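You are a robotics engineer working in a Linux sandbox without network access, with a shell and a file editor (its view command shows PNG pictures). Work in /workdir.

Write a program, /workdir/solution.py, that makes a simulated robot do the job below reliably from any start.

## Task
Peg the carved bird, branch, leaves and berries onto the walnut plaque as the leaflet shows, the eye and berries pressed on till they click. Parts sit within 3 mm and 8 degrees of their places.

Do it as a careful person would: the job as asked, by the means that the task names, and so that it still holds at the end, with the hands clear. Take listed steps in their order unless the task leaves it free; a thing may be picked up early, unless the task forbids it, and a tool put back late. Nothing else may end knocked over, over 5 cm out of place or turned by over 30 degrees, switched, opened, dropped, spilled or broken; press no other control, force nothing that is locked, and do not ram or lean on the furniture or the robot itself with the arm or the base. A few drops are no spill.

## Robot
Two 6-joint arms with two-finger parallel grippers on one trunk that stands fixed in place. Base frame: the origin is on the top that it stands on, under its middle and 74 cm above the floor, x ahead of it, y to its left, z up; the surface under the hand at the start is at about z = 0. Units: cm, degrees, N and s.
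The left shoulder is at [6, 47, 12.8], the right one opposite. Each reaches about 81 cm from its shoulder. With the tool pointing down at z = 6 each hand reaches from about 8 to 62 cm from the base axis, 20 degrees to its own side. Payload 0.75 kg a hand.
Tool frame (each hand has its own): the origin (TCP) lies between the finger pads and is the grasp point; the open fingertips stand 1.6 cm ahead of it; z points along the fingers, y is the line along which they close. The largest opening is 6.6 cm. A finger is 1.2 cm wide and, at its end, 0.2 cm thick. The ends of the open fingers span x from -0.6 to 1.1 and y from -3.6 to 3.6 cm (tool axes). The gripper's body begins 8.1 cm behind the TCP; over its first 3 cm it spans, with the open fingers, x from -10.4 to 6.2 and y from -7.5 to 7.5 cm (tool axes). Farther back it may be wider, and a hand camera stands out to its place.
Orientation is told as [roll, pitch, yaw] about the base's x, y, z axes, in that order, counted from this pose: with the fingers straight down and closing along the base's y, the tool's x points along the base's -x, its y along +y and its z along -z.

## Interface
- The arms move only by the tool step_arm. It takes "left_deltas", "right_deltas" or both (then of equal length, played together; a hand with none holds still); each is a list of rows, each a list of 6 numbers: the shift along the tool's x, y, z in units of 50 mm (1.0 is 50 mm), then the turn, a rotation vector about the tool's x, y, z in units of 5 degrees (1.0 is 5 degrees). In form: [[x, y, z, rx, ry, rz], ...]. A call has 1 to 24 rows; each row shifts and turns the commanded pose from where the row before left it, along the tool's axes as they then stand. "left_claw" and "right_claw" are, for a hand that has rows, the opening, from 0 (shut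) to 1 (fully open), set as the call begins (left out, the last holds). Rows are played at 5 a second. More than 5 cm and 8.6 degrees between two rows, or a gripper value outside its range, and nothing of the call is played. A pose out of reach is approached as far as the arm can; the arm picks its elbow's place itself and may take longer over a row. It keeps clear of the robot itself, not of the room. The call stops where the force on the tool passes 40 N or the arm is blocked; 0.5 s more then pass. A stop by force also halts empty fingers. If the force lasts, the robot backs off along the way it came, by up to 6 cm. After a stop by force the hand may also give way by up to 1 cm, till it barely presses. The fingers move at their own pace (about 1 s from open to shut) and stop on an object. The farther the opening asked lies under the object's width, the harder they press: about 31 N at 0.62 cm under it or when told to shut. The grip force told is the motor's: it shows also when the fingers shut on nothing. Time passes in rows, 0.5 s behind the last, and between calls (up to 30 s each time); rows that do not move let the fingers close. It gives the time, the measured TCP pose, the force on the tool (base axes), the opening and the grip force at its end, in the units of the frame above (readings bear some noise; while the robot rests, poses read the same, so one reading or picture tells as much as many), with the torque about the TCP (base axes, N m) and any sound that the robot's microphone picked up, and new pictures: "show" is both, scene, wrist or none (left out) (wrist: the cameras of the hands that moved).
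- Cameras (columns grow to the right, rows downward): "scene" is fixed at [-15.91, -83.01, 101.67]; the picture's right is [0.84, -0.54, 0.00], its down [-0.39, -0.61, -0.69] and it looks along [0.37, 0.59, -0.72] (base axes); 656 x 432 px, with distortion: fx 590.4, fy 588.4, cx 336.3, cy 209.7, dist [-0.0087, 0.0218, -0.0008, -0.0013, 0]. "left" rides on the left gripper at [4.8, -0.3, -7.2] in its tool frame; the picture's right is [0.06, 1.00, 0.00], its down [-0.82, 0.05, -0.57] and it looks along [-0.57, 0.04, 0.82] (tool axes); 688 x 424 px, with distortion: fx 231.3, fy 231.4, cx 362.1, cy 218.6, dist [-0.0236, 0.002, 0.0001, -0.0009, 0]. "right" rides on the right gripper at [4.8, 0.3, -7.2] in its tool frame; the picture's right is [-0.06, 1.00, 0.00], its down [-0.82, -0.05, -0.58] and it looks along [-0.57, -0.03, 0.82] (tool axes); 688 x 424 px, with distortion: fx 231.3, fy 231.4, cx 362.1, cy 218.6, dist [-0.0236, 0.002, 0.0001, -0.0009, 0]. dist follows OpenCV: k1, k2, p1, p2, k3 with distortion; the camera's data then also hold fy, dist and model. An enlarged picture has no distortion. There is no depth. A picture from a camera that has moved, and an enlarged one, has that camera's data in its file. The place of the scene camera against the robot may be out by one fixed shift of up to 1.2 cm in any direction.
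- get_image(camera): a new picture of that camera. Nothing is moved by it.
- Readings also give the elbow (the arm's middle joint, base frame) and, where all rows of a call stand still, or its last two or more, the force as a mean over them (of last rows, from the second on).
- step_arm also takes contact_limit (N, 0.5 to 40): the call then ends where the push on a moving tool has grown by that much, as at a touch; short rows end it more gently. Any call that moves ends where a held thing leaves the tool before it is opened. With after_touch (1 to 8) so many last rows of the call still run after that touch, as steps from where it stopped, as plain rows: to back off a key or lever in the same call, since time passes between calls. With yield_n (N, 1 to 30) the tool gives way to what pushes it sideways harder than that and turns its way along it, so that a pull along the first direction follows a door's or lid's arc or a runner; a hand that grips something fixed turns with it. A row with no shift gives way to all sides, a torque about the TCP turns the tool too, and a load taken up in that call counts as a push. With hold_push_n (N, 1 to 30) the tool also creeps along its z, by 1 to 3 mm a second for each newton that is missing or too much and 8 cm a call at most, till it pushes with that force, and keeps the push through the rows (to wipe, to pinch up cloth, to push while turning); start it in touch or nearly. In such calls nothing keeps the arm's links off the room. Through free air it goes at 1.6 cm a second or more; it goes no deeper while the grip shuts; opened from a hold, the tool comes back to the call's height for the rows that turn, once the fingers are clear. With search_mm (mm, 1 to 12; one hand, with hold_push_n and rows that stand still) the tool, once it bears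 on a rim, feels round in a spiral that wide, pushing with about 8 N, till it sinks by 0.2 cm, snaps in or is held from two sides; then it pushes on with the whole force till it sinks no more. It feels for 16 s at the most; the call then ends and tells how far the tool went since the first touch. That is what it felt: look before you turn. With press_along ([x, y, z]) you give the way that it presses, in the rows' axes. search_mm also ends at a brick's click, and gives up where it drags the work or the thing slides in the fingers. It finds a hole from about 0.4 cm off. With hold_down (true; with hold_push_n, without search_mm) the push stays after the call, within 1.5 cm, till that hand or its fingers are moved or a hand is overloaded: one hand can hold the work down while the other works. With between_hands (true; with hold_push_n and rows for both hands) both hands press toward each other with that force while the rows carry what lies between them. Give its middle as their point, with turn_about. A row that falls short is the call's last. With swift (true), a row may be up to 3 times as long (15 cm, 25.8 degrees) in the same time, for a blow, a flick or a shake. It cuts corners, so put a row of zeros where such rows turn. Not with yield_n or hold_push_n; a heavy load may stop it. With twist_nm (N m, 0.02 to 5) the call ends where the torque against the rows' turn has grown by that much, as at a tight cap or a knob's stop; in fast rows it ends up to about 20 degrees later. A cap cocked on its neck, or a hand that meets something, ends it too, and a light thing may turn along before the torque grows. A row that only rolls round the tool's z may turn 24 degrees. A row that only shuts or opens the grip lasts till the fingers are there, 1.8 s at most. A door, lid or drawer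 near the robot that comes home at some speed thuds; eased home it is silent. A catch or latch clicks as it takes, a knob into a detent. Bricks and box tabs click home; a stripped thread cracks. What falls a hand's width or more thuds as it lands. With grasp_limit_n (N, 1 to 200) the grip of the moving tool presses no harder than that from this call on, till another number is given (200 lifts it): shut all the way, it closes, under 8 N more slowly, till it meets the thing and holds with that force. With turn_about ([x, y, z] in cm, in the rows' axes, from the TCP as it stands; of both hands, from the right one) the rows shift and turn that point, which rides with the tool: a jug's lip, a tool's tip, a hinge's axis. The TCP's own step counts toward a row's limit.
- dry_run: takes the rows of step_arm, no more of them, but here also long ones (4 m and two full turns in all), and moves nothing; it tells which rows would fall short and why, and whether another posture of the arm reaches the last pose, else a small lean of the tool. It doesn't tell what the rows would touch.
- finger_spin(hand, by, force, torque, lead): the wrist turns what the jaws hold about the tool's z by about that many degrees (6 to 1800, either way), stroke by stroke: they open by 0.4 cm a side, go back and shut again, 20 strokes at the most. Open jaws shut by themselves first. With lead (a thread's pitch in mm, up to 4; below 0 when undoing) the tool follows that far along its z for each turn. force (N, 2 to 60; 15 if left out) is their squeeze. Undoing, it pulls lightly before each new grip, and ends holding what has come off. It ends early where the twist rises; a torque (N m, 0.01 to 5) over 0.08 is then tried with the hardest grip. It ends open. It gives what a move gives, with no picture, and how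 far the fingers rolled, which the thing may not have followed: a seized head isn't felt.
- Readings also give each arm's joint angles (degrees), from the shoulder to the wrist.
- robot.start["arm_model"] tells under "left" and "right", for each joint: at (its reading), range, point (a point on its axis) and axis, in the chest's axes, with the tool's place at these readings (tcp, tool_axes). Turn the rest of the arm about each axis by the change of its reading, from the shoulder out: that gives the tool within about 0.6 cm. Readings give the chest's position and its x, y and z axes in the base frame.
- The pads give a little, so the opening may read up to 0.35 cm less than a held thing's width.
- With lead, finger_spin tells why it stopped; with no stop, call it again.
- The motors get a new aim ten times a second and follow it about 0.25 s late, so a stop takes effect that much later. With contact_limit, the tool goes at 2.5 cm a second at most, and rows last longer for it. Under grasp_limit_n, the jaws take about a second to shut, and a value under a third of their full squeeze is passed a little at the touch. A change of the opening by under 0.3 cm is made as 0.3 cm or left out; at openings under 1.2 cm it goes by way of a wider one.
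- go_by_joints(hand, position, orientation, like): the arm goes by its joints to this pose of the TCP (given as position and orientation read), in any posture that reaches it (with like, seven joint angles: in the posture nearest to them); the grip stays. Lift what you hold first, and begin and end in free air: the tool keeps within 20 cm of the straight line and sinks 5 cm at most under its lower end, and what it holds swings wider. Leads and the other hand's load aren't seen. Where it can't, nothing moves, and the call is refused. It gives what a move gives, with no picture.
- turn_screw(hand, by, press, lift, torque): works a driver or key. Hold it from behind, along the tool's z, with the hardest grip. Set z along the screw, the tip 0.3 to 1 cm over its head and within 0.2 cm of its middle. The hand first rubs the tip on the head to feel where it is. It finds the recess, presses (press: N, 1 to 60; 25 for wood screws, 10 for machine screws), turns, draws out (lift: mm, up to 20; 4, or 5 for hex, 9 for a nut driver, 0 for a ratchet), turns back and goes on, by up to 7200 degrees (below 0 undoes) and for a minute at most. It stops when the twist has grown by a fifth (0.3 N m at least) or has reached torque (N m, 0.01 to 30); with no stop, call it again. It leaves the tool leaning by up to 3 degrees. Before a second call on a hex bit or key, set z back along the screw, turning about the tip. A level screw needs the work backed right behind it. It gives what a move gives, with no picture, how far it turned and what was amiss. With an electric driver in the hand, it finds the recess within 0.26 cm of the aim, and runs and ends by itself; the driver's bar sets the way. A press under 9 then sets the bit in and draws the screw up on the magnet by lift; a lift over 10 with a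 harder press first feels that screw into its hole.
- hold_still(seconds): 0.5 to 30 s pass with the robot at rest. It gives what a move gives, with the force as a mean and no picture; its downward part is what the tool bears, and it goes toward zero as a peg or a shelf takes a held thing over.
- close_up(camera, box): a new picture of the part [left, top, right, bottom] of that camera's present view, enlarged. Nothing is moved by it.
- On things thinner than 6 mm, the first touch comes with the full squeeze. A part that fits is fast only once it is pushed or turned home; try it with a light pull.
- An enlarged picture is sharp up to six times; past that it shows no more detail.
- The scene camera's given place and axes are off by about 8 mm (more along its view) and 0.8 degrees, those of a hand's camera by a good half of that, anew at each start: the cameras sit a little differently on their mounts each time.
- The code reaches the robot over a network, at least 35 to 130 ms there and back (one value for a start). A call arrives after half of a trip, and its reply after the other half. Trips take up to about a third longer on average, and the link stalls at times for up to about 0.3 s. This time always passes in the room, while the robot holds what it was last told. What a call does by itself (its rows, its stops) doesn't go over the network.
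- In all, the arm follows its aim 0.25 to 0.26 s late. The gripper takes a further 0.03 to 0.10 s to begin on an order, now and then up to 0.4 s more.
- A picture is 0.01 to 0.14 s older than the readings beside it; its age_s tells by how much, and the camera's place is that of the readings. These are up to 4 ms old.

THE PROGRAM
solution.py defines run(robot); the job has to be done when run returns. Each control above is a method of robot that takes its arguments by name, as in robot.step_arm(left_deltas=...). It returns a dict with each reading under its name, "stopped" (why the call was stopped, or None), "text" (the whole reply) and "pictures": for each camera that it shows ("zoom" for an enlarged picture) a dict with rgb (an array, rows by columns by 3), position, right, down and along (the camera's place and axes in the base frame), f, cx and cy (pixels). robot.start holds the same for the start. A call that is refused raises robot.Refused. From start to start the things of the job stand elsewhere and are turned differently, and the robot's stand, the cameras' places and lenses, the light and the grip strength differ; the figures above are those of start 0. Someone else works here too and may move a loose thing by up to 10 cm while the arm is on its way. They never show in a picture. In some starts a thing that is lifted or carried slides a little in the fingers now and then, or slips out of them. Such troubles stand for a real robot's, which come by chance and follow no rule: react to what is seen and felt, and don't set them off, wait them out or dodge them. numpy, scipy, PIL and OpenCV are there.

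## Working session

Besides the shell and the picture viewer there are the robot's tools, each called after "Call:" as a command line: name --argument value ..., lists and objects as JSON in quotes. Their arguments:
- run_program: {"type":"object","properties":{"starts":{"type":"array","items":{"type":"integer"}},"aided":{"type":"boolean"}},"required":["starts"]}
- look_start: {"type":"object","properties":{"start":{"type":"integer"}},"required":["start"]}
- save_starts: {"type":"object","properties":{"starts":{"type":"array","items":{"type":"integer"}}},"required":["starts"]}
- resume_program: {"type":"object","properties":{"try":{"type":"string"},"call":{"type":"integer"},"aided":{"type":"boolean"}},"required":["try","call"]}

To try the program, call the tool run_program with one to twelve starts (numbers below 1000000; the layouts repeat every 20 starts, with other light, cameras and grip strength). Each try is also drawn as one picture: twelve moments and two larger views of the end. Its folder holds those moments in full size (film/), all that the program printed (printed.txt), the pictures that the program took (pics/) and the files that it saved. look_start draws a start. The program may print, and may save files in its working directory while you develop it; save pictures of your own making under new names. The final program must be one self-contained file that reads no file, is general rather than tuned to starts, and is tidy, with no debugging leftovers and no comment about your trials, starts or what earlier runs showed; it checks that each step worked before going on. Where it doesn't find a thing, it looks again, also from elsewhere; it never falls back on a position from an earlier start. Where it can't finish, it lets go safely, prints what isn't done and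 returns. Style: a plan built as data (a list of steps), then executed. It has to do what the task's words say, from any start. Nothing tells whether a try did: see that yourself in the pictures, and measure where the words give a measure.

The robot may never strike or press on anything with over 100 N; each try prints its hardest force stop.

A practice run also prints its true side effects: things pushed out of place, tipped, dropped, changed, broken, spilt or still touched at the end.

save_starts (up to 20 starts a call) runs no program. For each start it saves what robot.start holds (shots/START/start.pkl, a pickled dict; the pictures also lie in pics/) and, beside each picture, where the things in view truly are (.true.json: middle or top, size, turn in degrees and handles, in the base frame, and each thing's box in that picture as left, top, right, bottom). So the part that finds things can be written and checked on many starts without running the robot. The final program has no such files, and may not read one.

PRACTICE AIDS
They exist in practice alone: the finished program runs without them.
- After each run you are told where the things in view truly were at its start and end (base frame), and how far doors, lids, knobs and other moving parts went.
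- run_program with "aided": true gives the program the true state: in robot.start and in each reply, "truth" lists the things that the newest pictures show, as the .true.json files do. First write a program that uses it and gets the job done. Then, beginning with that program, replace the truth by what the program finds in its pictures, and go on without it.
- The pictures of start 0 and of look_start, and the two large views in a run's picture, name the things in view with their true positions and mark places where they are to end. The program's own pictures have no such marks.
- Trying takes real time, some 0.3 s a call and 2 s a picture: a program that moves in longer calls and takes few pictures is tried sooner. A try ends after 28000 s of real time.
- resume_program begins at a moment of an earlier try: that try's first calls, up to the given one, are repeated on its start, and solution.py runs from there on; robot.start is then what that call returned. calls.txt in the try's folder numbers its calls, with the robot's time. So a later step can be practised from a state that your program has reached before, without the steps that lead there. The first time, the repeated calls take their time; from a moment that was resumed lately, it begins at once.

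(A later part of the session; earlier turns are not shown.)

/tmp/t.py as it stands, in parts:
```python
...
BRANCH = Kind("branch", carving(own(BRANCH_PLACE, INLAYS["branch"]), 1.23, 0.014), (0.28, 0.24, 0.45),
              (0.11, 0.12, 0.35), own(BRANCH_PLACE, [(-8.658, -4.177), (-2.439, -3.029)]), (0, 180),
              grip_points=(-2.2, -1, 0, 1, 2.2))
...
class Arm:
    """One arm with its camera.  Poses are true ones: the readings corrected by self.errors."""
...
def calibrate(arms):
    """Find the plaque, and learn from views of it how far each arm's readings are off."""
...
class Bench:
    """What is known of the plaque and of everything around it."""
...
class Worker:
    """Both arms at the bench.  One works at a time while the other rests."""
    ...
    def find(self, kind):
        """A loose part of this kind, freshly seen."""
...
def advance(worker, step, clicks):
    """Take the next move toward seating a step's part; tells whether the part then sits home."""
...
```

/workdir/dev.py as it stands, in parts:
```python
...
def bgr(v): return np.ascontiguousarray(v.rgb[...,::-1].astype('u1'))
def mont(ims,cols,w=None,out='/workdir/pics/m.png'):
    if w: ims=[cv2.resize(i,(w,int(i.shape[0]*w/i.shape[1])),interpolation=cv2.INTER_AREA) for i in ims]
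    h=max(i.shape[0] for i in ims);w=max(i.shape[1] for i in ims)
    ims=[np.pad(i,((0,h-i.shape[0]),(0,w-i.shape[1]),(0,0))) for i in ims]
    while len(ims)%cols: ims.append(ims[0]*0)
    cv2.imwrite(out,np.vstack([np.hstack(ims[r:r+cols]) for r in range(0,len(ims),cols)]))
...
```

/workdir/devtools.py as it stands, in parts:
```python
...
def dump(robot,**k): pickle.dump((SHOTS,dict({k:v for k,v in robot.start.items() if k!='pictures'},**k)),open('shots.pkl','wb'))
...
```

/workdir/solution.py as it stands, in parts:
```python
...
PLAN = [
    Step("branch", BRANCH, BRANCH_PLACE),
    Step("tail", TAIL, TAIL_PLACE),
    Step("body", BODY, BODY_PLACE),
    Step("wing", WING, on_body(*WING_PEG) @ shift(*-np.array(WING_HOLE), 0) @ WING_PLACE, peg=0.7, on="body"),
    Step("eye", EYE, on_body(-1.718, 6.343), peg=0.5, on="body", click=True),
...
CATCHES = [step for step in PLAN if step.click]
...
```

Call:
run_program --starts '[60,61,63,64,65,66,68,69,72,73,74,76]'

```text
start 60: the program ran to its end; ended at 1189 s after 1055 calls; force stops 0; side effects: none; picture: runs/037_start60/film.png
truly, at the start (base frame, cm): carved branch middle [47.2, 1.7, 2.0], turned 81.0 degrees; carved bird body middle [23.5, 23.5, 2.4], turned 16.0 degrees; carved tail middle [31.7, 39.2, 0.8], turned -74.0 degrees; carved wing middle [44.0, 24.9, 1.9], turned 171.0 degrees; carved leaf middle [21.1, -18.8, 2.0], turned 28.0 degrees; carved leaf middle [30.7, -22.8, 2.0], turned 92.0 degrees; carved leaf middle [17.6, -32.5, 0.8], turned -14.0 degrees; carved leaf middle [31.2, -29.5, 2.0], turned -70.0 degrees; carved leaf middle [49.3, -13.1, 2.0], turned 137.0 degrees; eye bead middle [38.9, 16.5, 1.7], turned -70.0 degrees; wooden berry middle [47.7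, -7.8, 2.0], turned 60.0 degrees; wooden berry middle [36.4, -23.1, 2.0], turned -151.0 degrees; wooden berry middle [48.1, -32.6, 2.0], turned 175.0 degrees; walnut plaque middle [32.7, 0.0, 2.6], turned -90.0 degrees; bird plaque project board middle [36.2, 0.0, 1.0], turned -90.0 degrees; duster middle [28.5, -44.2, 1.9], its own corners [[37.2, -44.5, 0.1], [25.9, -50.6, 0.1], [28.7, -39.4, 0.1], [35.0, -42.8, 3.6]], 17% lying open
truly, at the end (base frame, cm): carved branch middle [29.0, 5.5, 3.8], turned -90.0 degrees; carved bird body middle [35.7, 0.9, 4.2], turned -91.0 degrees; carved tail middle [28.4, -2.3, 3.8], turned -90.0 degrees; carved wing middle [34.2, -0.3, 5.3], turned -91.0 degrees; carved leaf middle [27.8, -9.2, 3.8], turned -125.0 degrees; carved leaf middle [32.8, 8.0, 3.8], turned 70.0 degrees; carved leaf middle [33.8, -9.4, 3.8], turned -80.0 degrees; carved leaf middle [37.8, 8.4, 3.8], turned 40.0 degrees; carved leaf middle [38.3, -6.2, 3.8], turned -40.0 degrees; eye bead middle [39.1, 1.7, 5.1], turned 81.0 degrees; wooden berry middle [34.0, -4.7, 3.8], turned 178.0 degrees; wooden berry middle [26.0, 5.0, 3.8], turned 57.0 degrees; wooden berry middle [30.6, -5.4, 3.8], turned -74.0 degrees; duster middle [28.5, -44.2, 1.9], its own corners [[37.2, -44.5, 0.1], [25.9, -50.6, 0.1], [28.7, -39.4, 0.1], [35.0, -42.8, 3.6]], 17% lying open; yellow plug middle [11.5, -65.3, 0.7], turned -90.0 degrees; walnut plaque middle [32.8, 0.0, 2.6], turned -90.0 degrees
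All parts are on the plaque.

start 61: the program ran to its end; ended at 901 s after 828 calls; force stops 0; side effects: none; picture: runs/037_start61/film.png
truly, at the start (base frame, cm): carved branch middle [49.1, 5.8, 2.0], turned 74.0 degrees; carved bird body middle [18.9, 21.7, 2.1], turned -76.0 degrees; carved tail middle [29.1, 37.1, 1.4], turned -112.0 degrees; carved wing middle [36.6, 33.0, 1.9], turned 22.0 degrees; carved leaf middle [20.5, -21.4, 2.0], turned 156.0 degrees; carved leaf middle [16.4, -29.8, 0.8], turned -53.0 degrees; carved leaf middle [17.2, -12.3, 0.8], turned 163.0 degrees; carved leaf middle [30.5, -27.5, 2.0], turned -5.0 degrees; carved leaf middle [47.2, -11.8, 2.0], turned 100.0 degrees; eye bead middle [40.6, 18.3, 1.7], turned -22.0 degrees; wooden berry middle [42.6, -16.4, 2.0], turned 37.0 degrees; wooden berry middle [41.4, -25.6, 2.0], turned 25.0 degrees; wooden berry middle [37.9, -29.9, 2.0], turned 108.0 degrees; walnut plaque middle [32.7, 0.0, 2.6], turned -90.0 degrees; bird plaque project board middle [36.2, 0.0, 1.0], turned -90.0 degrees; leaflet middle [63.5, 0.0, 13.3], turned -90.0 degrees
truly, at the end (base frame, cm): carved branch middle [28.8, 5.4, 3.8], turned -89.0 degrees; carved bird body middle [35.5, 0.9, 4.2], turned -89.0 degrees; carved tail middle [28.3, -2.4, 3.8], turned -89.0 degrees; carved wing middle [34.1, -0.4, 5.3], turned -90.0 degrees; carved leaf middle [27.8, -9.4, 3.8], turned -125.0 degrees; carved leaf middle [33.8, -9.5, 3.8], turned -80.0 degrees; carved leaf middle [38.2, -6.3, 3.8], turned -39.0 degrees; carved leaf middle [32.6, 8.0, 3.8], turned 71.0 degrees; carved leaf middle [37.6, 8.4, 3.8], turned 41.0 degrees; eye bead middle [39.0, 1.8, 5.1], turned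 -113.0 degrees; wooden berry middle [25.9, 4.9, 3.8], turned -105.0 degrees; wooden berry middle [34.0, -4.7, 3.8], turned 142.0 degrees; wooden berry middle [30.6, -5.5, 3.8], turned 2.0 degrees; duster middle [28.5, -44.2, 1.9], its own corners [[37.2, -44.5, 0.1], [25.9, -50.6, 0.1], [28.7, -39.4, 0.1], [34.9, -42.9, 3.6]], 17% lying open; walnut plaque middle [32.7, -0.1, 2.6], turned -89.0 degrees; bird plaque project board middle [36.2, 0.0, 1.0], turned -90.0 degrees
All parts are on the plaque.

start 63: the program ran to its end; ended at 855 s after 760 calls; force stops 1, the hardest at 40 N; side effects: none; picture: runs/037_start63/film.png
truly, at the start (base frame, cm): carved branch middle [47.3, -1.5, 2.0], turned -110.0 degrees; carved bird body middle [16.0, 19.7, 1.8], turned 101.0 degrees; carved tail middle [20.7, 31.5, 2.0], turned 124.0 degrees; carved wing middle [47.9, 26.5, 1.9], turned 162.0 degrees; carved leaf middle [17.5, -8.0, 0.8], turned 64.0 degrees; carved leaf middle [16.6, -20.9, 0.8], turned -66.0 degrees; carved leaf middle [26.1, -17.2, 2.0], turned -85.0 degrees; carved leaf middle [17.2, -26.8, 0.8], turned -169.0 degrees; carved leaf middle [38.8, -20.3, 2.0], turned 43.0 degrees; eye bead middle [51.1, 13.7, 1.7], turned 39.0 degrees; wooden berry middle [43.5, -15.4, 2.0], turned -32.0 degrees; wooden berry middle [37.5, -26.0, 2.0], turned -139.0 degrees; wooden berry middle [38.5, -30.2, 2.0], turned -112.0 degrees; walnut plaque middle [32.7, 0.0, 2.6], turned -90.0 degrees; bird plaque project board middle [36.2, 0.0, 1.0], turned -90.0 degrees; leaflet middle [64.0, 3.2, 13.3], turned -91.0 degrees
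truly, at the end (base frame, cm): carved branch middle [28.8, 5.4, 3.8], turned -90.0 degrees; carved bird body middle [35.5, 0.8, 4.2], turned -90.0 degrees; carved tail middle [28.2, -2.4, 3.8], turned -89.0 degrees; carved wing middle [34.0, -0.4, 5.3], turned -90.0 degrees; carved leaf middle [33.7, -9.5, 3.8], turned -80.0 degrees; carved leaf middle [27.6, -9.4, 3.8], turned -125.0 degrees; carved leaf middle [32.6, 7.9, 3.8], turned 70.0 degrees; carved leaf middle [38.1, -6.3, 3.8], turned -40.0 degrees; carved leaf middle [37.7, 8.3, 3.8], turned 40.0 degrees; eye bead middle [39.0, 1.6, 5.1], turned -73.0 degrees; wooden berry middle [25.8, 4.9, 3.8], turned 174.0 degrees; wooden berry middle [33.9, -4.8, 3.8], turned -23.0 degrees; wooden berry middle [30.4, -5.5, 3.8], turned -63.0 degrees; duster middle [28.5, -44.2, 1.9], its own corners [[37.2, -44.5, 0.1], [25.9, -50.6, 0.1], [28.7, -39.4, 0.1], [35.0, -42.8, 3.6]], 17% lying open; yellow plug middle [11.5, -65.3, 0.7], turned -90.0 degrees; walnut plaque middle [32.6, -0.1, 2.6], turned -90.0 degrees
All parts are on the plaque.

start 64: the program ran to its end; ended at 745 s after 711 calls; force stops 0; side effects: none; picture: runs/037_start64/film.png
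truly, at the start (base frame, cm): carved branch middle [47.4, 1.0, 2.0], turned -98.0 degrees; carved bird body middle [16.1, 16.6, 1.2], turned 140.0 degrees; carved tail middle [20.7, 29.3, 2.0], turned -72.0 degrees; carved wing middle [48.2, 25.0, 1.9], turned 45.0 degrees; carved leaf middle [18.8, -7.7, 1.5], turned 13.0 degrees; carved leaf middle [29.2, -20.9, 2.0], turned 154.0 degrees; carved leaf middle [22.9, -30.5, 2.0], turned -59.0 degrees; carved leaf middle [46.5, -12.5, 2.0], turned -31.0 degrees; eye bead middle [42.0, 17.4, 1.7], turned -170.0 degrees; wooden berry middle [35.7, -21.1, 2.0], turned -1.0 degrees; wooden berry middle [41.6, -28.6, 2.0], turned -157.0 degrees; wooden berry middle [33.2, -27.3, 2.0], turned -58.0 degrees; walnut plaque middle [32.7, 0.0, 2.6], turned -90.0 degrees; bird plaque project board middle [36.2, 0.0, 1.0], turned -90.0 degrees; duster middle [28.5, -44.2, 1.9], its own corners [[37.2, -44.5, 0.1], [25.9, -50.6, 0.1], [28.7, -39.4, 0.1], [34.9, -42.9, 3.6]], 17% lying open; leaflet middle [64.2, -1.3, 13.3], turned -90.0 degrees
truly, at the end (base frame, cm): carved branch middle [28.9, 5.6, 3.8], turned -90.0 degrees; carved bird body middle [35.6, 1.0, 4.2], turned -90.0 degrees; carved tail middle [28.4, -2.3, 3.8], turned -91.0 degrees; carved wing middle [34.1, -0.3, 5.3], turned -90.0 degrees; carved leaf middle [33.8, -9.4, 3.8], turned -80.0 degrees; carved leaf middle [27.7, -9.2, 3.8], turned -125.0 degrees; carved leaf middle [38.2, -6.2, 3.8], turned -40.0 degrees; carved leaf middle [32.8, 8.1, 3.8], turned 70.0 degrees; carved leaf middle [37.8, 8.5, 3.8], turned 40.0 degrees; eye bead middle [39.0, 1.8, 5.1], turned 96.0 degrees; wooden berry middle [26.0, 5.1, 3.8], turned 16.0 degrees; wooden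 berry middle [34.0, -4.6, 3.8], turned -35.0 degrees; wooden berry middle [30.6, -5.3, 3.8], turned -13.0 degrees; duster middle [28.5, -44.2, 1.9], its own corners [[37.2, -44.5, 0.1], [25.9, -50.6, 0.1], [28.7, -39.4, 0.1], [34.9, -42.9, 3.6]], 17% lying open; yellow plug middle [11.5, -65.3, 0.7], turned -90.0 degrees; walnut plaque middle [32.8, 0.1, 2.6], turned -90.0 degrees
All parts are on the plaque.

start 65: the program ran to its end; ended at 950 s after 823 calls; force stops 1, the hardest at 40 N; side effects: none; picture: runs/037_start65/film.png
truly, at the start (base frame, cm): carved branch middle [49.1, -0.3, 2.0], turned 88.0 degrees; carved bird body middle [18.7, 19.3, 1.9], turned -9.0 degrees; carved tail middle [28.1, 27.1, 2.0], turned 126.0 degrees; carved wing middle [41.4, 32.1, 1.9], turned -92.0 degrees; carved leaf middle [25.0, -29.0, 2.0], turned -71.0 degrees; carved leaf middle [31.0, -17.4, 2.0], turned -56.0 degrees; carved leaf middle [18.6, -6.7, 0.8], turned -96.0 degrees; carved leaf middle [16.6, -30.6, 0.8], turned -64.0 degrees; carved leaf middle [37.8, -15.7, 2.0], turned 175.0 degrees; eye bead middle [43.3, 15.8, 1.7], turned 81.0 degrees; wooden berry middle [50.2, -16.8, 2.0], turned -52.0 degrees; wooden berry middle [36.5, -27.1, 2.0], turned 16.0 degrees; wooden berry middle [33.1, -32.9, 2.0], turned -79.0 degrees; walnut plaque middle [32.7, 0.0, 2.6], turned -90.0 degrees; bird plaque project board middle [36.2, 0.0, 1.0], turned -90.0 degrees; leaflet middle [63.5, 0.0, 13.3], turned -90.0 degrees
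truly, at the end (base frame, cm): carved branch middle [28.8, 5.6, 3.8], turned -90.0 degrees; carved bird body middle [35.5, 1.0, 4.2], turned -89.0 degrees; carved tail middle [28.3, -2.3, 3.8], turned -90.0 degrees; carved wing middle [34.0, -0.3, 5.3], turned -89.0 degrees; carved leaf middle [32.6, 8.1, 3.8], turned 70.0 degrees; carved leaf middle [37.6, 8.6, 3.8], turned 40.0 degrees; carved leaf middle [27.7, -9.1, 3.8], turned -125.0 degrees; carved leaf middle [33.7, -9.3, 3.8], turned -80.0 degrees; carved leaf middle [38.1, -6.1, 3.8], turned -40.0 degrees; eye bead middle [38.9, 1.9, 5.1], turned -2.0 degrees; wooden berry middle [25.8, 5.1, 3.8], turned -9.0 degrees; wooden berry middle [33.9, -4.6, 3.8], turned 129.0 degrees; wooden berry middle [30.5, -5.3, 3.8], turned 162.0 degrees; duster middle [28.5, -44.2, 1.9], its own corners [[37.2, -44.5, 0.1], [25.9, -50.6, 0.1], [28.7, -39.4, 0.1], [35.0, -42.8, 3.6]], 17% lying open; walnut plaque middle [32.6, 0.1, 2.6], turned -90.0 degrees; bird plaque project board middle [36.2, 0.0, 1.0], turned -90.0 degrees
All parts are on the plaque.

start 66: the program ran to its end; ended at 837 s after 795 calls; force stops 1, the hardest at 40 N; side effects: none; picture: runs/037_start66/film.png
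truly, at the start (base frame, cm): carved branch middle [47.5, 3.2, 2.0], turned -104.0 degrees; carved bird body middle [26.3, 19.8, 2.4], turned 165.0 degrees; carved tail middle [31.4, 31.2, 2.0], turned 177.0 degrees; carved wing middle [45.3, 25.6, 1.9], turned -168.0 degrees; carved leaf middle [16.1, -32.4, 0.8], turned 177.0 degrees; carved leaf middle [28.9, -31.4, 2.0], turned -98.0 degrees; carved leaf middle [18.7, -16.4, 1.5], turned -15.0 degrees; carved leaf middle [17.3, -26.8, 0.8], turned -99.0 degrees; carved leaf middle [48.9, -6.2, 2.0], turned -155.0 degrees; eye bead middle [37.5, 21.3, 1.7], turned 175.0 degrees; wooden berry middle [47.0, -11.4, 2.0], turned -103.0 degrees; wooden berry middle [48.3, -23.4, 2.0], turned -117.0 degrees; wooden berry middle [39.4, -25.1, 2.0], turned 54.0 degrees; walnut plaque middle [32.7, 0.0, 2.6], turned -90.0 degrees; bird plaque project board middle [36.2, 0.0, 1.0], turned -90.0 degrees; duster middle [28.5, -44.2, 1.9], its own corners [[37.2, -44.5, 0.1], [25.9, -50.6, 0.1], [28.7, -39.4, 0.1], [34.9, -42.8, 3.6]], 17% lying open
truly, at the end (base frame, cm): carved branch middle [28.8, 5.6, 3.8], turned -90.0 degrees; carved bird body middle [35.5, 1.0, 4.2], turned -90.0 degrees; carved tail middle [28.3, -2.3, 3.8], turned -90.0 degrees; carved wing middle [34.1, -0.3, 5.3], turned -90.0 degrees; carved leaf middle [38.1, -6.1, 3.8], turned -41.0 degrees; carved leaf middle [37.7, 8.6, 3.8], turned 40.0 degrees; carved leaf middle [27.7, -9.1, 3.8], turned -126.0 degrees; carved leaf middle [33.7, -9.3, 3.8], turned -80.0 degrees; carved leaf middle [32.7, 8.2, 3.8], turned 70.0 degrees; eye bead middle [39.0, 1.8, 5.1], turned 89.0 degrees; wooden berry middle [30.5, -5.3, 3.8], turned -29.0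 degrees; wooden berry middle [33.9, -4.6, 3.8], turned -55.0 degrees; wooden berry middle [25.9, 5.1, 3.8], turned -97.0 degrees; duster middle [28.5, -44.2, 1.9], its own corners [[37.2, -44.5, 0.1], [25.9, -50.6, 0.1], [28.7, -39.4, 0.1], [34.9, -42.8, 3.6]], 17% lying open; walnut plaque middle [32.7, 0.1, 2.6], turned -90.0 degrees; bird plaque project board middle [36.2, 0.0, 1.0], turned -90.0 degrees
All parts are on the plaque.

start 68: the program ran to its end; ended at 893 s after 868 calls; force stops 0; side effects: none; picture: runs/037_start68/film.png
truly, at the start (base frame, cm): carved branch middle [48.9, -3.4, 2.0], turned -82.0 degrees; carved bird body middle [22.2, 22.8, 2.4], turned -17.0 degrees; carved tail middle [30.1, 37.0, 1.7], turned -20.0 degrees; carved wing middle [42.1, 35.3, 1.9], turned -152.0 degrees; carved leaf middle [15.4, -28.8, 0.8], turned -64.0 degrees; carved leaf middle [25.4, -32.2, 2.0], turned 13.0 degrees; carved leaf middle [22.9, -18.0, 2.0], turned -155.0 degrees; carved leaf middle [17.2, -8.0, 0.8], turned 112.0 degrees; carved leaf middle [34.4, -17.0, 2.0], turned -85.0 degrees; eye bead middle [44.8, 19.6, 1.7], turned -90.0 degrees; wooden berry middle [42.7, -19.8, 2.0], turned -135.0 degrees; wooden berry middle [54.1, -32.0, 0.8], turned -91.0 degrees; wooden berry middle [32.8, -26.3, 2.0], turned 155.0 degrees; walnut plaque middle [32.7, 0.0, 2.6], turned -90.0 degrees; bird plaque project board middle [36.2, 0.0, 1.0], turned -90.0 degrees; leaflet middle [63.6, -5.8, 13.3], turned -90.0 degrees
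truly, at the end (base frame, cm): carved branch middle [28.7, 5.4, 3.8], turned -89.0 degrees; carved bird body middle [35.5, 0.9, 4.2], turned -88.0 degrees; carved tail middle [28.3, -2.4, 3.8], turned -89.0 degrees; carved wing middle [34.1, -0.4, 5.3], turned -89.0 degrees; carved leaf middle [33.8, -9.5, 3.8], turned -79.0 degrees; carved leaf middle [32.5, 8.0, 3.8], turned 73.0 degrees; carved leaf middle [27.7, -9.4, 3.8], turned -124.0 degrees; carved leaf middle [38.2, -6.2, 3.8], turned -39.0 degrees; carved leaf middle [37.5, 8.4, 3.8], turned 41.0 degrees; eye bead middle [38.9, 1.8, 5.1], turned -166.0 degrees; wooden berry middle [25.8, 4.8, 3.8], turned 66.0 degrees; wooden berry middle [30.5, -5.5, 3.8], turned 48.0 degrees; wooden berry middle [33.9, -4.7, 3.8], turned -82.0 degrees; duster middle [28.5, -44.2, 1.9], its own corners [[37.2, -44.5, 0.1], [25.9, -50.6, 0.1], [28.7, -39.4, 0.1], [34.9, -42.8, 3.6]], 17% lying open; walnut plaque middle [32.7, -0.1, 2.6], turned -89.0 degrees; bird plaque project board middle [36.2, 0.0, 1.0], turned -90.0 degrees
All parts are on the plaque.

start 69: the program ran to its end; ended at 882 s after 840 calls; force stops 0; side effects: none; picture: runs/037_start69/film.png
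truly, at the start (base frame, cm): carved branch middle [47.4, 1.0, 2.0], turned -98.0 degrees; carved bird body middle [27.3, 21.3, 2.4], turned -108.0 degrees; carved wing middle [49.4, 22.3, 1.9], turned -61.0 degrees; carved leaf middle [18.0, -4.8, 1.4], turned 33.0 degrees; carved leaf middle [15.4, -15.7, 0.8], turned -125.0 degrees; carved leaf middle [24.9, -30.4, 2.0], turned -84.0 degrees; carved leaf middle [24.7, -17.4, 2.0], turned -130.0 degrees; carved leaf middle [39.7, -17.7, 2.0], turned -117.0 degrees; eye bead middle [37.4, 16.7, 1.7], turned 13.0 degrees; wooden berry middle [45.6, -11.2, 2.0], turned -138.0 degrees; wooden berry middle [42.1, -34.9, 2.0], turned -116.0 degrees; wooden berry middle [50.5, -29.3, 2.0], turned -30.0 degrees; walnut plaque middle [32.7, 0.0, 2.6], turned -90.0 degrees; bird plaque project board middle [36.2, 0.0, 1.0], turned -90.0 degrees; leaflet middle [64.1, 0.9, 13.3], turned -91.0 degrees; duster middle [28.5, -44.2, 1.9], its own corners [[37.2, -44.5, 0.1], [25.9, -50.6, 0.1], [28.7, -39.4, 0.1], [34.9, -42.9, 3.6]], 17% lying open
truly, at the end (base frame, cm): carved branch middle [28.8, 5.4, 3.8], turned -90.0 degrees; carved bird body middle [35.4, 0.8, 4.2], turned -89.0 degrees; carved tail middle [28.2, -2.4, 3.8], turned -90.0 degrees; carved wing middle [34.0, -0.5, 5.3], turned -89.0 degrees; carved leaf middle [27.5, -9.3, 3.8], turned -125.0 degrees; carved leaf middle [33.6, -9.5, 3.8], turned -80.0 degrees; carved leaf middle [38.0, -6.4, 3.8], turned -40.0 degrees; carved leaf middle [37.7, 8.3, 3.8], turned 40.0 degrees; carved leaf middle [32.6, 7.9, 3.8], turned 70.0 degrees; eye bead middle [38.9, 1.6, 5.1], turned -91.0 degrees; wooden berry middle [25.8, 4.9, 3.8], turned 71.0 degrees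; wooden berry middle [30.4, -5.5, 3.8], turned -105.0 degrees; wooden berry middle [33.8, -4.8, 3.8], turned 87.0 degrees; duster middle [28.5, -44.2, 1.9], its own corners [[37.2, -44.5, 0.1], [25.9, -50.6, 0.1], [28.7, -39.4, 0.1], [34.9, -42.9, 3.6]], 17% lying open; walnut plaque middle [32.6, -0.1, 2.6], turned -90.0 degrees; bird plaque project board middle [36.2, 0.0, 1.0], turned -90.0 degrees
All parts are on the plaque.

start 72: the program ran to its end; ended at 436 s after 272 calls; force stops 0; side effects: none; picture: runs/037_start72/film.png
truly, at the start (base frame, cm): carved branch middle [49.1, -19.2, 2.0], turned -85.0 degrees; carved bird body middle [28.0, 21.4, 2.4], turned -171.0 degrees; carved tail middle [30.7, 31.8, 2.0], turned -15.0 degrees; carved wing middle [47.7, 35.1, 1.9], turned -13.0 degrees; carved leaf middle [18.8, -9.3, 0.8], turned -85.0 degrees; carved leaf middle [24.7, -29.5, 2.0], turned -98.0 degrees; carved leaf middle [15.8, -24.1, 0.8], turned 50.0 degrees; carved leaf middle [23.7, -17.3, 2.0], turned -121.0 degrees; carved leaf middle [32.9, -20.8, 2.0], turned 28.0 degrees; eye bead middle [38.1, 19.0, 1.7], turned 167.0 degrees; wooden berry middle [47.0, -6.6, 2.0], turned -108.0 degrees; wooden berry middle [45.6, -33.1, 2.0], turned -55.0 degrees; wooden berry middle [33.0, -26.8, 2.0], turned 85.0 degrees; walnut plaque middle [32.7, 0.0, 2.6], turned -90.0 degrees; bird plaque project board middle [36.2, 0.0, 1.0], turned -90.0 degrees; leaflet middle [63.9, -0.1, 13.3], turned -89.0 degrees
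truly, at the end (base frame, cm): carved branch middle [27.4, 5.3, 3.9], turned -82.0 degrees; carved bird body middle [28.0, 21.4, 2.4], turned -171.0 degrees; carved tail middle [30.7, 31.8, 2.0], turned -15.0 degrees; carved wing middle [47.7, 35.1, 1.9], turned -13.0 degrees; carved leaf middle [18.8, -9.3, 0.8], turned -85.0 degrees; carved leaf middle [24.7, -29.5, 2.0], turned -98.0 degrees; carved leaf middle [15.8, -24.1, 0.8], turned 50.0 degrees; carved leaf middle [23.7, -17.3, 2.0], turned -121.0 degrees; carved leaf middle [32.9, -20.8, 2.0], turned 28.0 degrees; eye bead middle [38.1, 19.0, 1.7], turned 167.0 degrees; wooden berry middle [47.0, -6.6, 2.0], turned -108.0 degrees; wooden berry middle [45.6, -33.1, 2.0], turned -55.0 degrees; wooden berry middle [33.0, -26.8, 2.0], turned 85.0 degrees; duster middle [28.5, -44.2, 1.9], its own corners [[37.2, -44.5, 0.1], [25.9, -50.6, 0.1], [28.7, -39.4, 0.1], [35.0, -42.8, 3.6]], 17% lying open; walnut plaque middle [32.7, 0.0, 2.6], turned -90.0 degrees; bird plaque project board middle [36.2, 0.0, 1.0], turned -90.0 degrees
Stopped: no loose branch was found.
Not done: branch, tail, body, wing, eye, leaf 1, leaf 2, leaf 3, leaf 4, leaf 5, berry 1, berry 2, berry 3.

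start 73: the program ran to its end; ended at 1031 s after 934 calls; force stops 0; side effects: none; picture: runs/037_start73/film.png
truly, at the start (base frame, cm): carved branch middle [34.6, -20.3, 2.0], turned -32.0 degrees; carved bird body middle [15.7, 7.2, 1.2], turned -116.0 degrees; carved tail middle [21.1, 30.5, 2.0], turned 90.0 degrees; carved wing middle [44.0, 25.9, 1.9], turned 77.0 degrees; carved leaf middle [21.5, -20.2, 2.0], turned 38.0 degrees; carved leaf middle [16.4, -35.1, 0.8], turned -75.0 degrees; carved leaf middle [21.2, -29.1, 2.0], turned -106.0 degrees; carved leaf middle [31.2, -29.5, 2.0], turned -70.0 degrees; carved leaf middle [48.4, -14.0, 2.0], turned 95.0 degrees; eye bead middle [46.5, 21.6, 1.7], turned 30.0 degrees; wooden berry middle [49.5, -8.5, 2.0], turned 8.0 degrees; wooden berry middle [35.9, -28.7, 2.0], turned -40.0 degrees; wooden berry middle [47.4, -37.0, 0.8], turned 0.0 degrees; walnut plaque middle [32.7, 0.0, 2.6], turned -90.0 degrees; bird plaque project board middle [36.2, 0.0, 1.0], turned -90.0 degrees; duster middle [28.5, -44.2, 1.9], its own corners [[37.2, -44.5, 0.1], [25.9, -50.6, 0.1], [28.7, -39.4, 0.1], [34.9, -42.9, 3.6]], 17% lying open
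truly, at the end (base frame, cm): carved branch middle [28.8, 5.6, 3.8], turned -90.0 degrees; carved bird body middle [35.5, 1.0, 4.2], turned -89.0 degrees; carved tail middle [28.2, -2.2, 3.8], turned -89.0 degrees; carved wing middle [34.0, -0.3, 5.3], turned -90.0 degrees; carved leaf middle [33.7, -9.4, 3.8], turned -80.0 degrees; carved leaf middle [38.1, -6.1, 3.8], turned -40.0 degrees; carved leaf middle [27.7, -9.2, 3.8], turned -124.0 degrees; carved leaf middle [37.6, 8.5, 3.8], turned 41.0 degrees; carved leaf middle [32.7, 8.1, 3.8], turned 71.0 degrees; eye bead middle [38.9, 1.9, 5.1], turned -55.0 degrees; wooden berry middle [33.9, -4.6, 3.8], turned 82.0 degrees; wooden berry middle [25.8, 5.1, 3.8], turned -25.0 degrees; wooden berry middle [30.5, -5.3, 3.8], turned 120.0 degrees; duster middle [28.5, -44.2, 1.9], its own corners [[37.2, -44.5, 0.1], [25.9, -50.6, 0.1], [28.7, -39.4, 0.1], [34.9, -42.9, 3.6]], 17% lying open; yellow plug middle [11.5, -65.3, 0.7], turned -90.0 degrees; walnut plaque middle [32.7, 0.1, 2.6], turned -90.0 degrees
All parts are on the plaque.

start 74: the program ran to its end; ended at 939 s after 862 calls; force stops 0; side effects: none; picture: runs/037_start74/film.png
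truly, at the start (base frame, cm): carved branch middle [48.0, 4.9, 2.0], turned 101.0 degrees; carved bird body middle [16.1, 6.6, 1.2], turned -166.0 degrees; carved tail middle [25.2, 32.7, 2.0], turned -82.0 degrees; carved wing middle [43.3, 28.3, 1.9], turned -54.0 degrees; carved leaf middle [29.5, -20.6, 2.0], turned -114.0 degrees; carved leaf middle [19.1, -32.2, 1.4], turned -62.0 degrees; carved leaf middle [17.3, -20.3, 0.8], turned 4.0 degrees; carved leaf middle [17.0, -13.0, 0.8], turned 83.0 degrees; carved leaf middle [48.6, -12.8, 2.0], turned -102.0 degrees; eye bead middle [46.8, 20.3, 1.7], turned -7.0 degrees; wooden berry middle [37.2, -18.0, 2.0], turned -102.0 degrees; wooden berry middle [37.6, -25.4, 2.0], turned -21.0 degrees; wooden berry middle [53.2, -29.5, 0.8], turned 119.0 degrees; walnut plaque middle [32.7, 0.0, 2.6], turned -90.0 degrees; bird plaque project board middle [36.2, 0.0, 1.0], turned -90.0 degrees; duster middle [28.5, -44.2, 1.9], its own corners [[37.2, -44.5, 0.1], [25.9, -50.6, 0.1], [28.7, -39.4, 0.1], [34.9, -42.8, 3.6]], 17% lying open
truly, at the end (base frame, cm): carved branch middle [28.7, 5.4, 3.8], turned -90.0 degrees; carved bird body middle [35.4, 0.8, 4.2], turned -90.0 degrees; carved tail middle [28.2, -2.4, 3.8], turned -90.0 degrees; carved wing middle [34.0, -0.4, 5.3], turned -90.0 degrees; carved leaf middle [32.6, 8.0, 3.8], turned 70.0 degrees; carved leaf middle [27.6, -9.3, 3.8], turned -124.0 degrees; carved leaf middle [33.6, -9.5, 3.8], turned -80.0 degrees; carved leaf middle [38.0, -6.3, 3.8], turned -40.0 degrees; carved leaf middle [37.6, 8.4, 3.8], turned 40.0 degrees; eye bead middle [38.9, 1.6, 5.1], turned -94.0 degrees; wooden berry middle [25.8, 4.9, 3.8], turned 109.0 degrees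; wooden berry middle [33.8, -4.8, 3.8], turned 98.0 degrees; wooden berry middle [30.4, -5.5, 3.8], turned 169.0 degrees; duster middle [28.5, -44.2, 1.9], its own corners [[37.2, -44.5, 0.1], [25.9, -50.6, 0.1], [28.7, -39.4, 0.1], [34.9, -42.8, 3.6]], 17% lying open; walnut plaque middle [32.6, -0.1, 2.6], turned -90.0 degrees; bird plaque project board middle [36.2, 0.0, 1.0], turned -90.0 degrees
All parts are on the plaque.

start 76: the program ran to its end; ended at 903 s after 803 calls; force stops 0; side effects: none; picture: runs/037_start76/film.png
truly, at the start (base frame, cm): carved branch middle [47.4, 1.1, 2.0], turned -98.0 degrees; carved bird body middle [15.9, 14.0, 1.8], turned -127.0 degrees; carved tail middle [24.8, 29.8, 2.0], turned -179.0 degrees; carved wing middle [43.3, 34.1, 1.9], turned 47.0 degrees; carved leaf middle [25.9, -28.2, 2.0], turned -174.0 degrees; carved leaf middle [17.2, -32.6, 0.8], turned -91.0 degrees; carved leaf middle [17.4, -8.8, 1.1], turned 130.0 degrees; carved leaf middle [18.4, -21.4, 1.2], turned 90.0 degrees; carved leaf middle [38.2, -17.3, 2.0], turned 88.0 degrees; eye bead middle [45.7, 17.3, 1.7], turned -13.0 degrees; wooden berry middle [46.8, -20.1, 2.0], turned -49.0 degrees; wooden berry middle [41.8, -29.8, 2.0], turned 69.0 degrees; wooden berry middle [42.2, -34.6, 2.0], turned -80.0 degrees; walnut plaque middle [32.7, 0.0, 2.6], turned -90.0 degrees; bird plaque project board middle [36.2, 0.0, 1.0], turned -90.0 degrees; leaflet middle [63.9, -1.3, 13.3], turned -89.0 degrees
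truly, at the end (base frame, cm): carved branch middle [28.9, 5.5, 3.8], turned -90.0 degrees; carved bird body middle [35.6, 0.8, 4.2], turned -90.0 degrees; carved tail middle [28.3, -2.4, 3.8], turned -90.0 degrees; carved wing middle [34.1, -0.5, 5.3], turned -89.0 degrees; carved leaf middle [32.7, 8.0, 3.8], turned 70.0 degrees; carved leaf middle [38.1, -6.3, 3.8], turned -41.0 degrees; carved leaf middle [33.7, -9.5, 3.8], turned -80.0 degrees; carved leaf middle [27.7, -9.3, 3.8], turned -125.0 degrees; carved leaf middle [37.7, 8.4, 3.8], turned 40.0 degrees; eye bead middle [39.0, 1.7, 5.1], turned -82.0 degrees; wooden berry middle [25.9, 4.9, 3.8], turned 142.0 degrees; wooden berry middle [33.9, -4.8, 3.8], turned -165.0 degrees; wooden berry middle [30.5, -5.5, 3.8], turned -31.0 degrees; duster middle [28.5, -44.2, 1.9], its own corners [[37.2, -44.5, 0.1], [25.9, -50.6, 0.1], [28.7, -39.4, 0.1], [35.0, -42.8, 3.6]], 17% lying open; walnut plaque middle [32.7, -0.1, 2.6], turned -90.0 degrees; bird plaque project board middle [36.2, 0.0, 1.0], turned -90.0 degrees
All parts are on the plaque.
```

View /workdir/runs/037_start72/film.png

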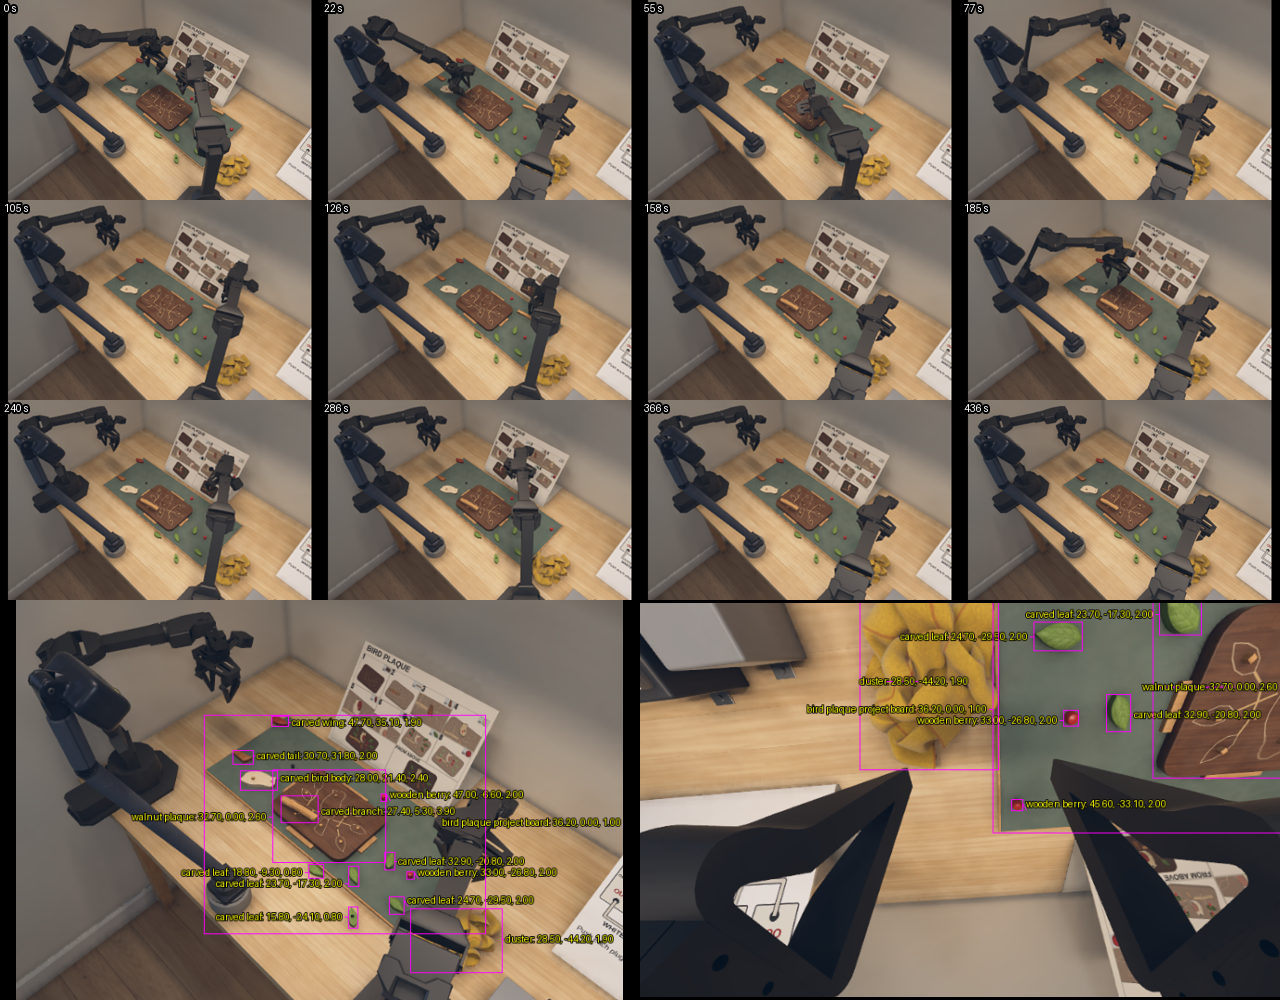

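```bash
cd /workdir/runs/037_start72 && ls; ls pics | wc -l; ls pics | head -100 | tr '\n' ' '; echo; grep -n "claw\|stopped\|heard" calls.txt | cut -c1-170 | head -40; head -c 600 calls.txt
```

```text
calls.txt
film
film.png
pics
printed.txt
solution.py
238
000_left.json 000_left.png 000_right.json 000_right.png 000_scene.json 000_scene.png 001_zoom.json 001_zoom.png 003_zoom.json 003_zoom.png 007_zoom.json 007_zoom.png 010_zoom.json 010_zoom.png 012_zoom.json 012_zoom.png 015_zoom.json 015_zoom.png 017_zoom.json 017_zoom.png 020_zoom.json 020_zoom.png 022_zoom.json 022_zoom.png 026_zoom.json 026_zoom.png 029_zoom.json 029_zoom.png 031_zoom.json 031_zoom.png 034_zoom.json 034_zoom.png 036_zoom.json 036_zoom.png 039_zoom.json 039_zoom.png 041_zoom.json 041_zoom.png 045_zoom.json 045_zoom.png 048_zoom.json 048_zoom.png 050_zoom.json 050_zoom.png 052_zoom.json 052_zoom.png 055_zoom.json 055_zoom.png 059_zoom.json 059_zoom.png 061_zoom.json 061_zoom.png 063_zoom.json 063_zoom.png 066_zoom.json 066_zoom.png 068_zoom.json 068_zoom.png 071_zoom.json 071_zoom.png 075_zoom.json 075_zoom.png 079_zoom.json 079_zoom.png 081_zoom.json 081_zoom.png 083_zoom.json 083_zoom.png 099_zoom.json 099_zoom.png 102_zoom.json 102_zoom.png 103_zoom.json 103_zoom.png 105_zoom.json 105_zoom.png 106_zoom.json 106_zoom.png 123_zoom.json 123_zoom.png 125_zoom.json 125_zoom.png 128_zoom.json 128_zoom.png 130_zoom.json 130_zoom.png 132_zoom.json 132_zoom.png 134_zoom.json 134_zoom.png 136_zoom.json 136_zoom.png 139_zoom.json 139_zoom.png 141_zoom.json 141_zoom.png 143_zoom.json 143_zoom.png 146_zoom.json 146_zoom.png 
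1 0.1 s close_up
2 3.0 s step_arm
3 3.0 s close_up
4 5.3 s step_arm
5 8.5 s step_arm
6 8.6 s close_up
7 14.4 s step_arm
8 14.5 s close_up
9 17.9 s step_arm
10 18.0 s close_up
11 22.3 s step_arm
12 22.4 s close_up
13 25.4 s step_arm
14 25.5 s close_up
15 30.7 s step_arm
16 30.8 s close_up
17 34.7 s step_arm
18 34.8 s close_up
19 38.6 s step_arm
20 42.0 s step_arm
21 42.1 s close_up
22 46.1 s step_arm
23 46.2 s close_up
24 50.1 s step_arm
25 50.2 s close_up
26 54.8 s step_arm
27 54.9 s close_up
28 57.9 s step_arm
29 58.0 s close_up
30 63.2 s step_arm
31 63.3 s close_up
32 67.4 s step_arm
33 67.5
```

```bash
cd /workdir && cat > mm.py <<'EOF'
"""mm.py rundir n... : montage of a try's own pictures"""
import sys,cv2,numpy as np
ims=[]
for n in sys.argv[2:]:
    im=cv2.imread(f'{sys.argv[1]}/pics/{int(n):03d}_zoom.png');im=cv2.resize(im,(460,284),interpolation=cv2.INTER_AREA);cv2.putText(im,n,(4,24),0,.8,(255,255,255),2);ims.append(im)
while len(ims)%3: ims.append(ims[0]*0)
cv2.imwrite('/workdir/pics/m.png',np.vstack([np.hstack(ims[i:i+3]) for i in range(0,len(ims),3)]))
EOF
python mm.py runs/037_start72 99 102 103 105 106 123 125 128 130 132 134 136 && sed -n 96,128p runs/037_start72/calls.txt | tr '\n' ';'
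```

```text
96 150.0 s step_arm;97 151.4 s step_arm;98 152.2 s step_arm;99 154.3 s step_arm;100 158.1 s step_arm;101 161.3 s step_arm;102 161.4 s close_up;103 164.4 s step_arm;104 164.5 s close_up;105 167.0 s step_arm;106 167.1 s close_up;107 168.8 s step_arm;108 168.9 s close_up;109 171.3 s step_arm;110 171.4 s close_up;111 173.9 s step_arm;112 174.0 s close_up;113 175.8 s step_arm;114 175.9 s close_up;115 178.4 s step_arm;116 178.5 s close_up;117 181.2 s step_arm;118 181.2 s close_up;119 183.0 s step_arm;120 183.1 s close_up;121 185.4 s step_arm;122 185.5 s close_up;123 187.9 s step_arm;124 188.0 s close_up;125 189.7 s step_arm;126 189.8 s close_up;127 192.2 s step_arm;128 192.2 s close_up;
```

View /workdir/pics/m.png

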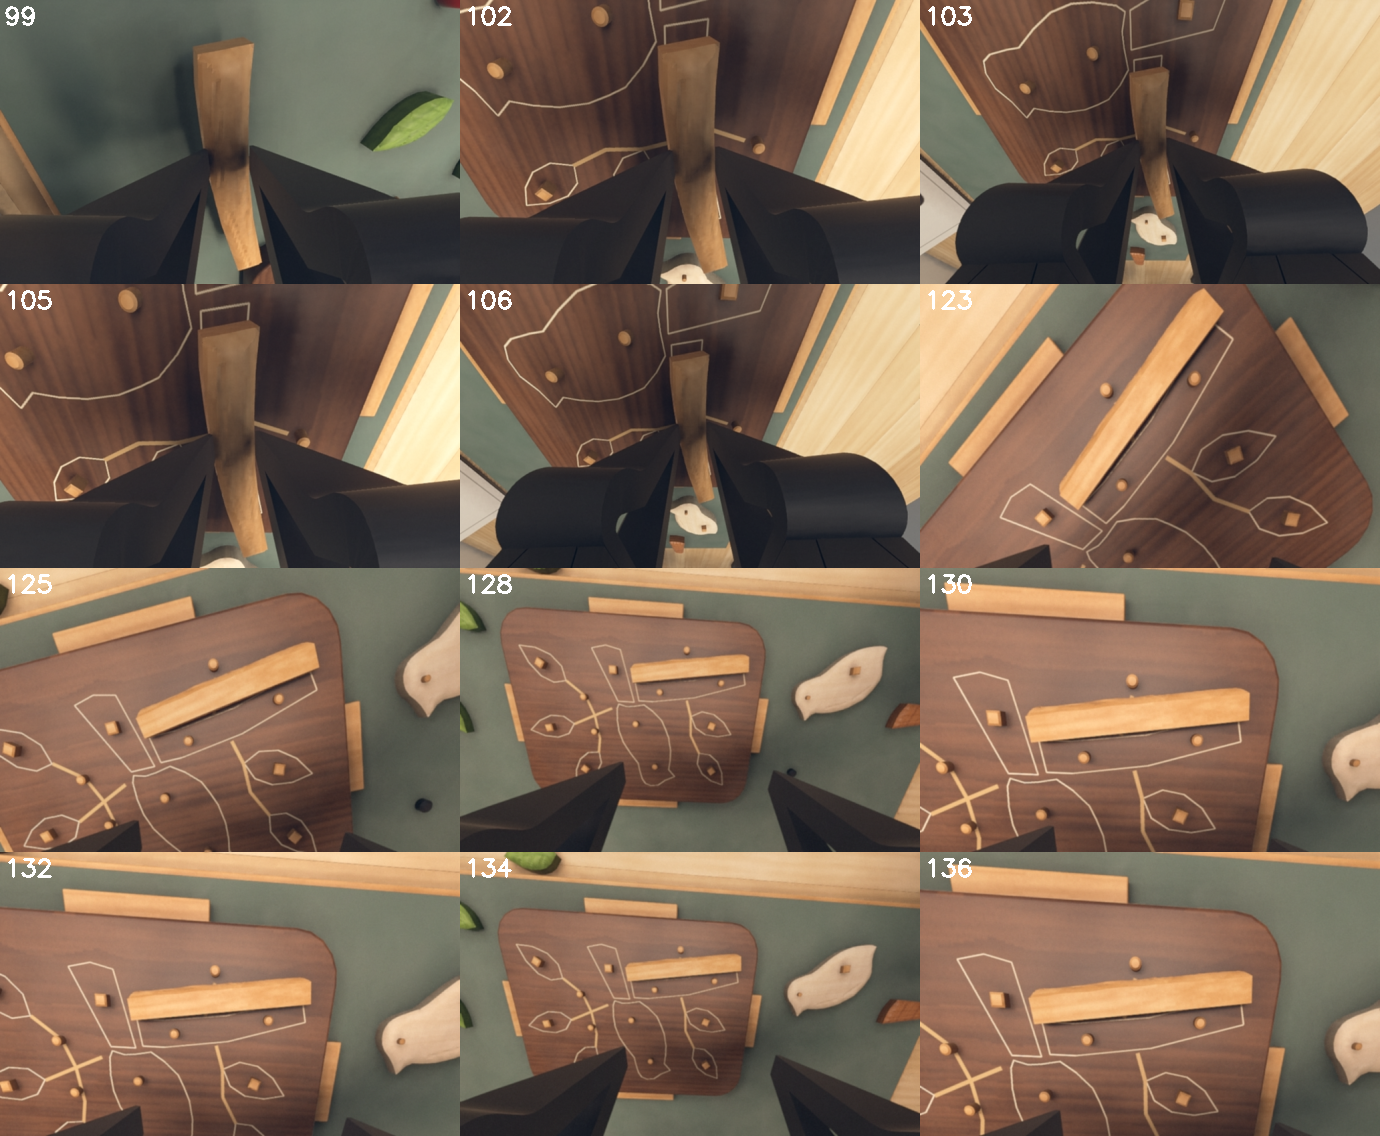

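```bash
cd /workdir && cp solution.py final_v1.py && cat e11.py && cat devtools.py | head -80 && cat > e12.py <<'EOF'
PLAN[:] = PLAN[:1]
CATCHES[:] = []
EOF
cat build.sh
```

```text
_run=run
def run(robot):
    try: _run(robot)
    finally: dump(robot)
import pickle,sys
np.set_printoptions(precision=2,suppress=True,linewidth=200)
SHOTS=[];TAG=[''];EXTRA={};VERBOSE=0;TRACE=0;CALLS=[0];NOW=[0]
def keep(arm,view,reply):
    CALLS[0]+=1
    p=dict(reply['pictures']['zoom']);p['rgb']=cv2.imencode('.png',p['rgb'][...,::-1])[1]
    p.update(tag=TAG[0],hand=arm.side,camera=view.camera,fingers=arm.fingers,opening=arm.opening,truth=reply.get('truth'),q=arm.q,extra=dict(EXTRA),mat=arm.mat,call=CALLS[0],fits=[])
    view.s=p;SHOTS.append(p)
def dump(robot,**k): pickle.dump((SHOTS,dict({k:v for k,v in robot.start.items() if k!='pictures'},**k)),open('shots.pkl','wb'))
LOG=open('log.txt','w')
def log(*a): print(f'[{CALLS[0]} s{len(SHOTS)-1} {NOW[0]:.0f}s]',*[round(float(x),2) if isinstance(x,(float,np.floating)) else x for x in a],file=LOG,flush=True)
def odd(arm,reply):
    CALLS[0]+=1;NOW[0]=reply['time_s']
    ls=[l for l in reply['text'].split('\n') if l and not l.startswith(('left','right','chest','time_s','hardest','stops so','stopped in'))]
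    if (ls or reply.get('stopped')) and reply['time_s']>0: log('REPLY',reply.get('stopped'),ls,np.round(arm.q/DEG) if reply.get('stopped') else '')
def trace(arm,what,error,goal=None):
    if TRACE: log('  ',what,np.round(error*10,1),'' if goal is None else np.round(turn_vector(goal[:3,:3]@arm.tool[:3,:3].T)/DEG,1),arm.force,'lag',np.round((arm.aim-arm.q)/DEG,1))
def tw(T): x=twist(T);return f'{np.round(x[:3]*10,1)}mm {np.round(x[3:]/DEG,1)}deg'
def where(kind,T): return f'{kind.name} at {np.round(apply(T,kind.shape.middle),1)} yaw {np.arctan2(T[1,0],T[0,0])/DEG:.0f} tilt {tilt_of(T)/DEG:.0f}'
def mark(view,kind,T,prior=None): view.s["prior"]=prior;view.s['fits'].append((kind if isinstance(kind,str) else kind.name,T))
#!/bin/bash
# build.sh [extra files] : concatenates src into solution.py
cd /workdir; cat src/*.py "$@" > solution.py
```

```bash
cd /workdir && cat > e12.py <<'EOF'
TRACE=1
def run(robot):
    arms = [Arm(robot, side) for side in ("left", "right")]
    worker = Worker(arms, None)
    try:
        worker.bench = Bench(calibrate(arms))
        part=worker.find(BRANCH)
        advance(worker,PLAN[0],0)
    except (Failure,Setback) as e: print(e)
    finally: dump(robot)
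EOF
sed -i '/part=worker.find/d' e12.py; ./build.sh devtools.py e12.py
```

```text
(no output)
```

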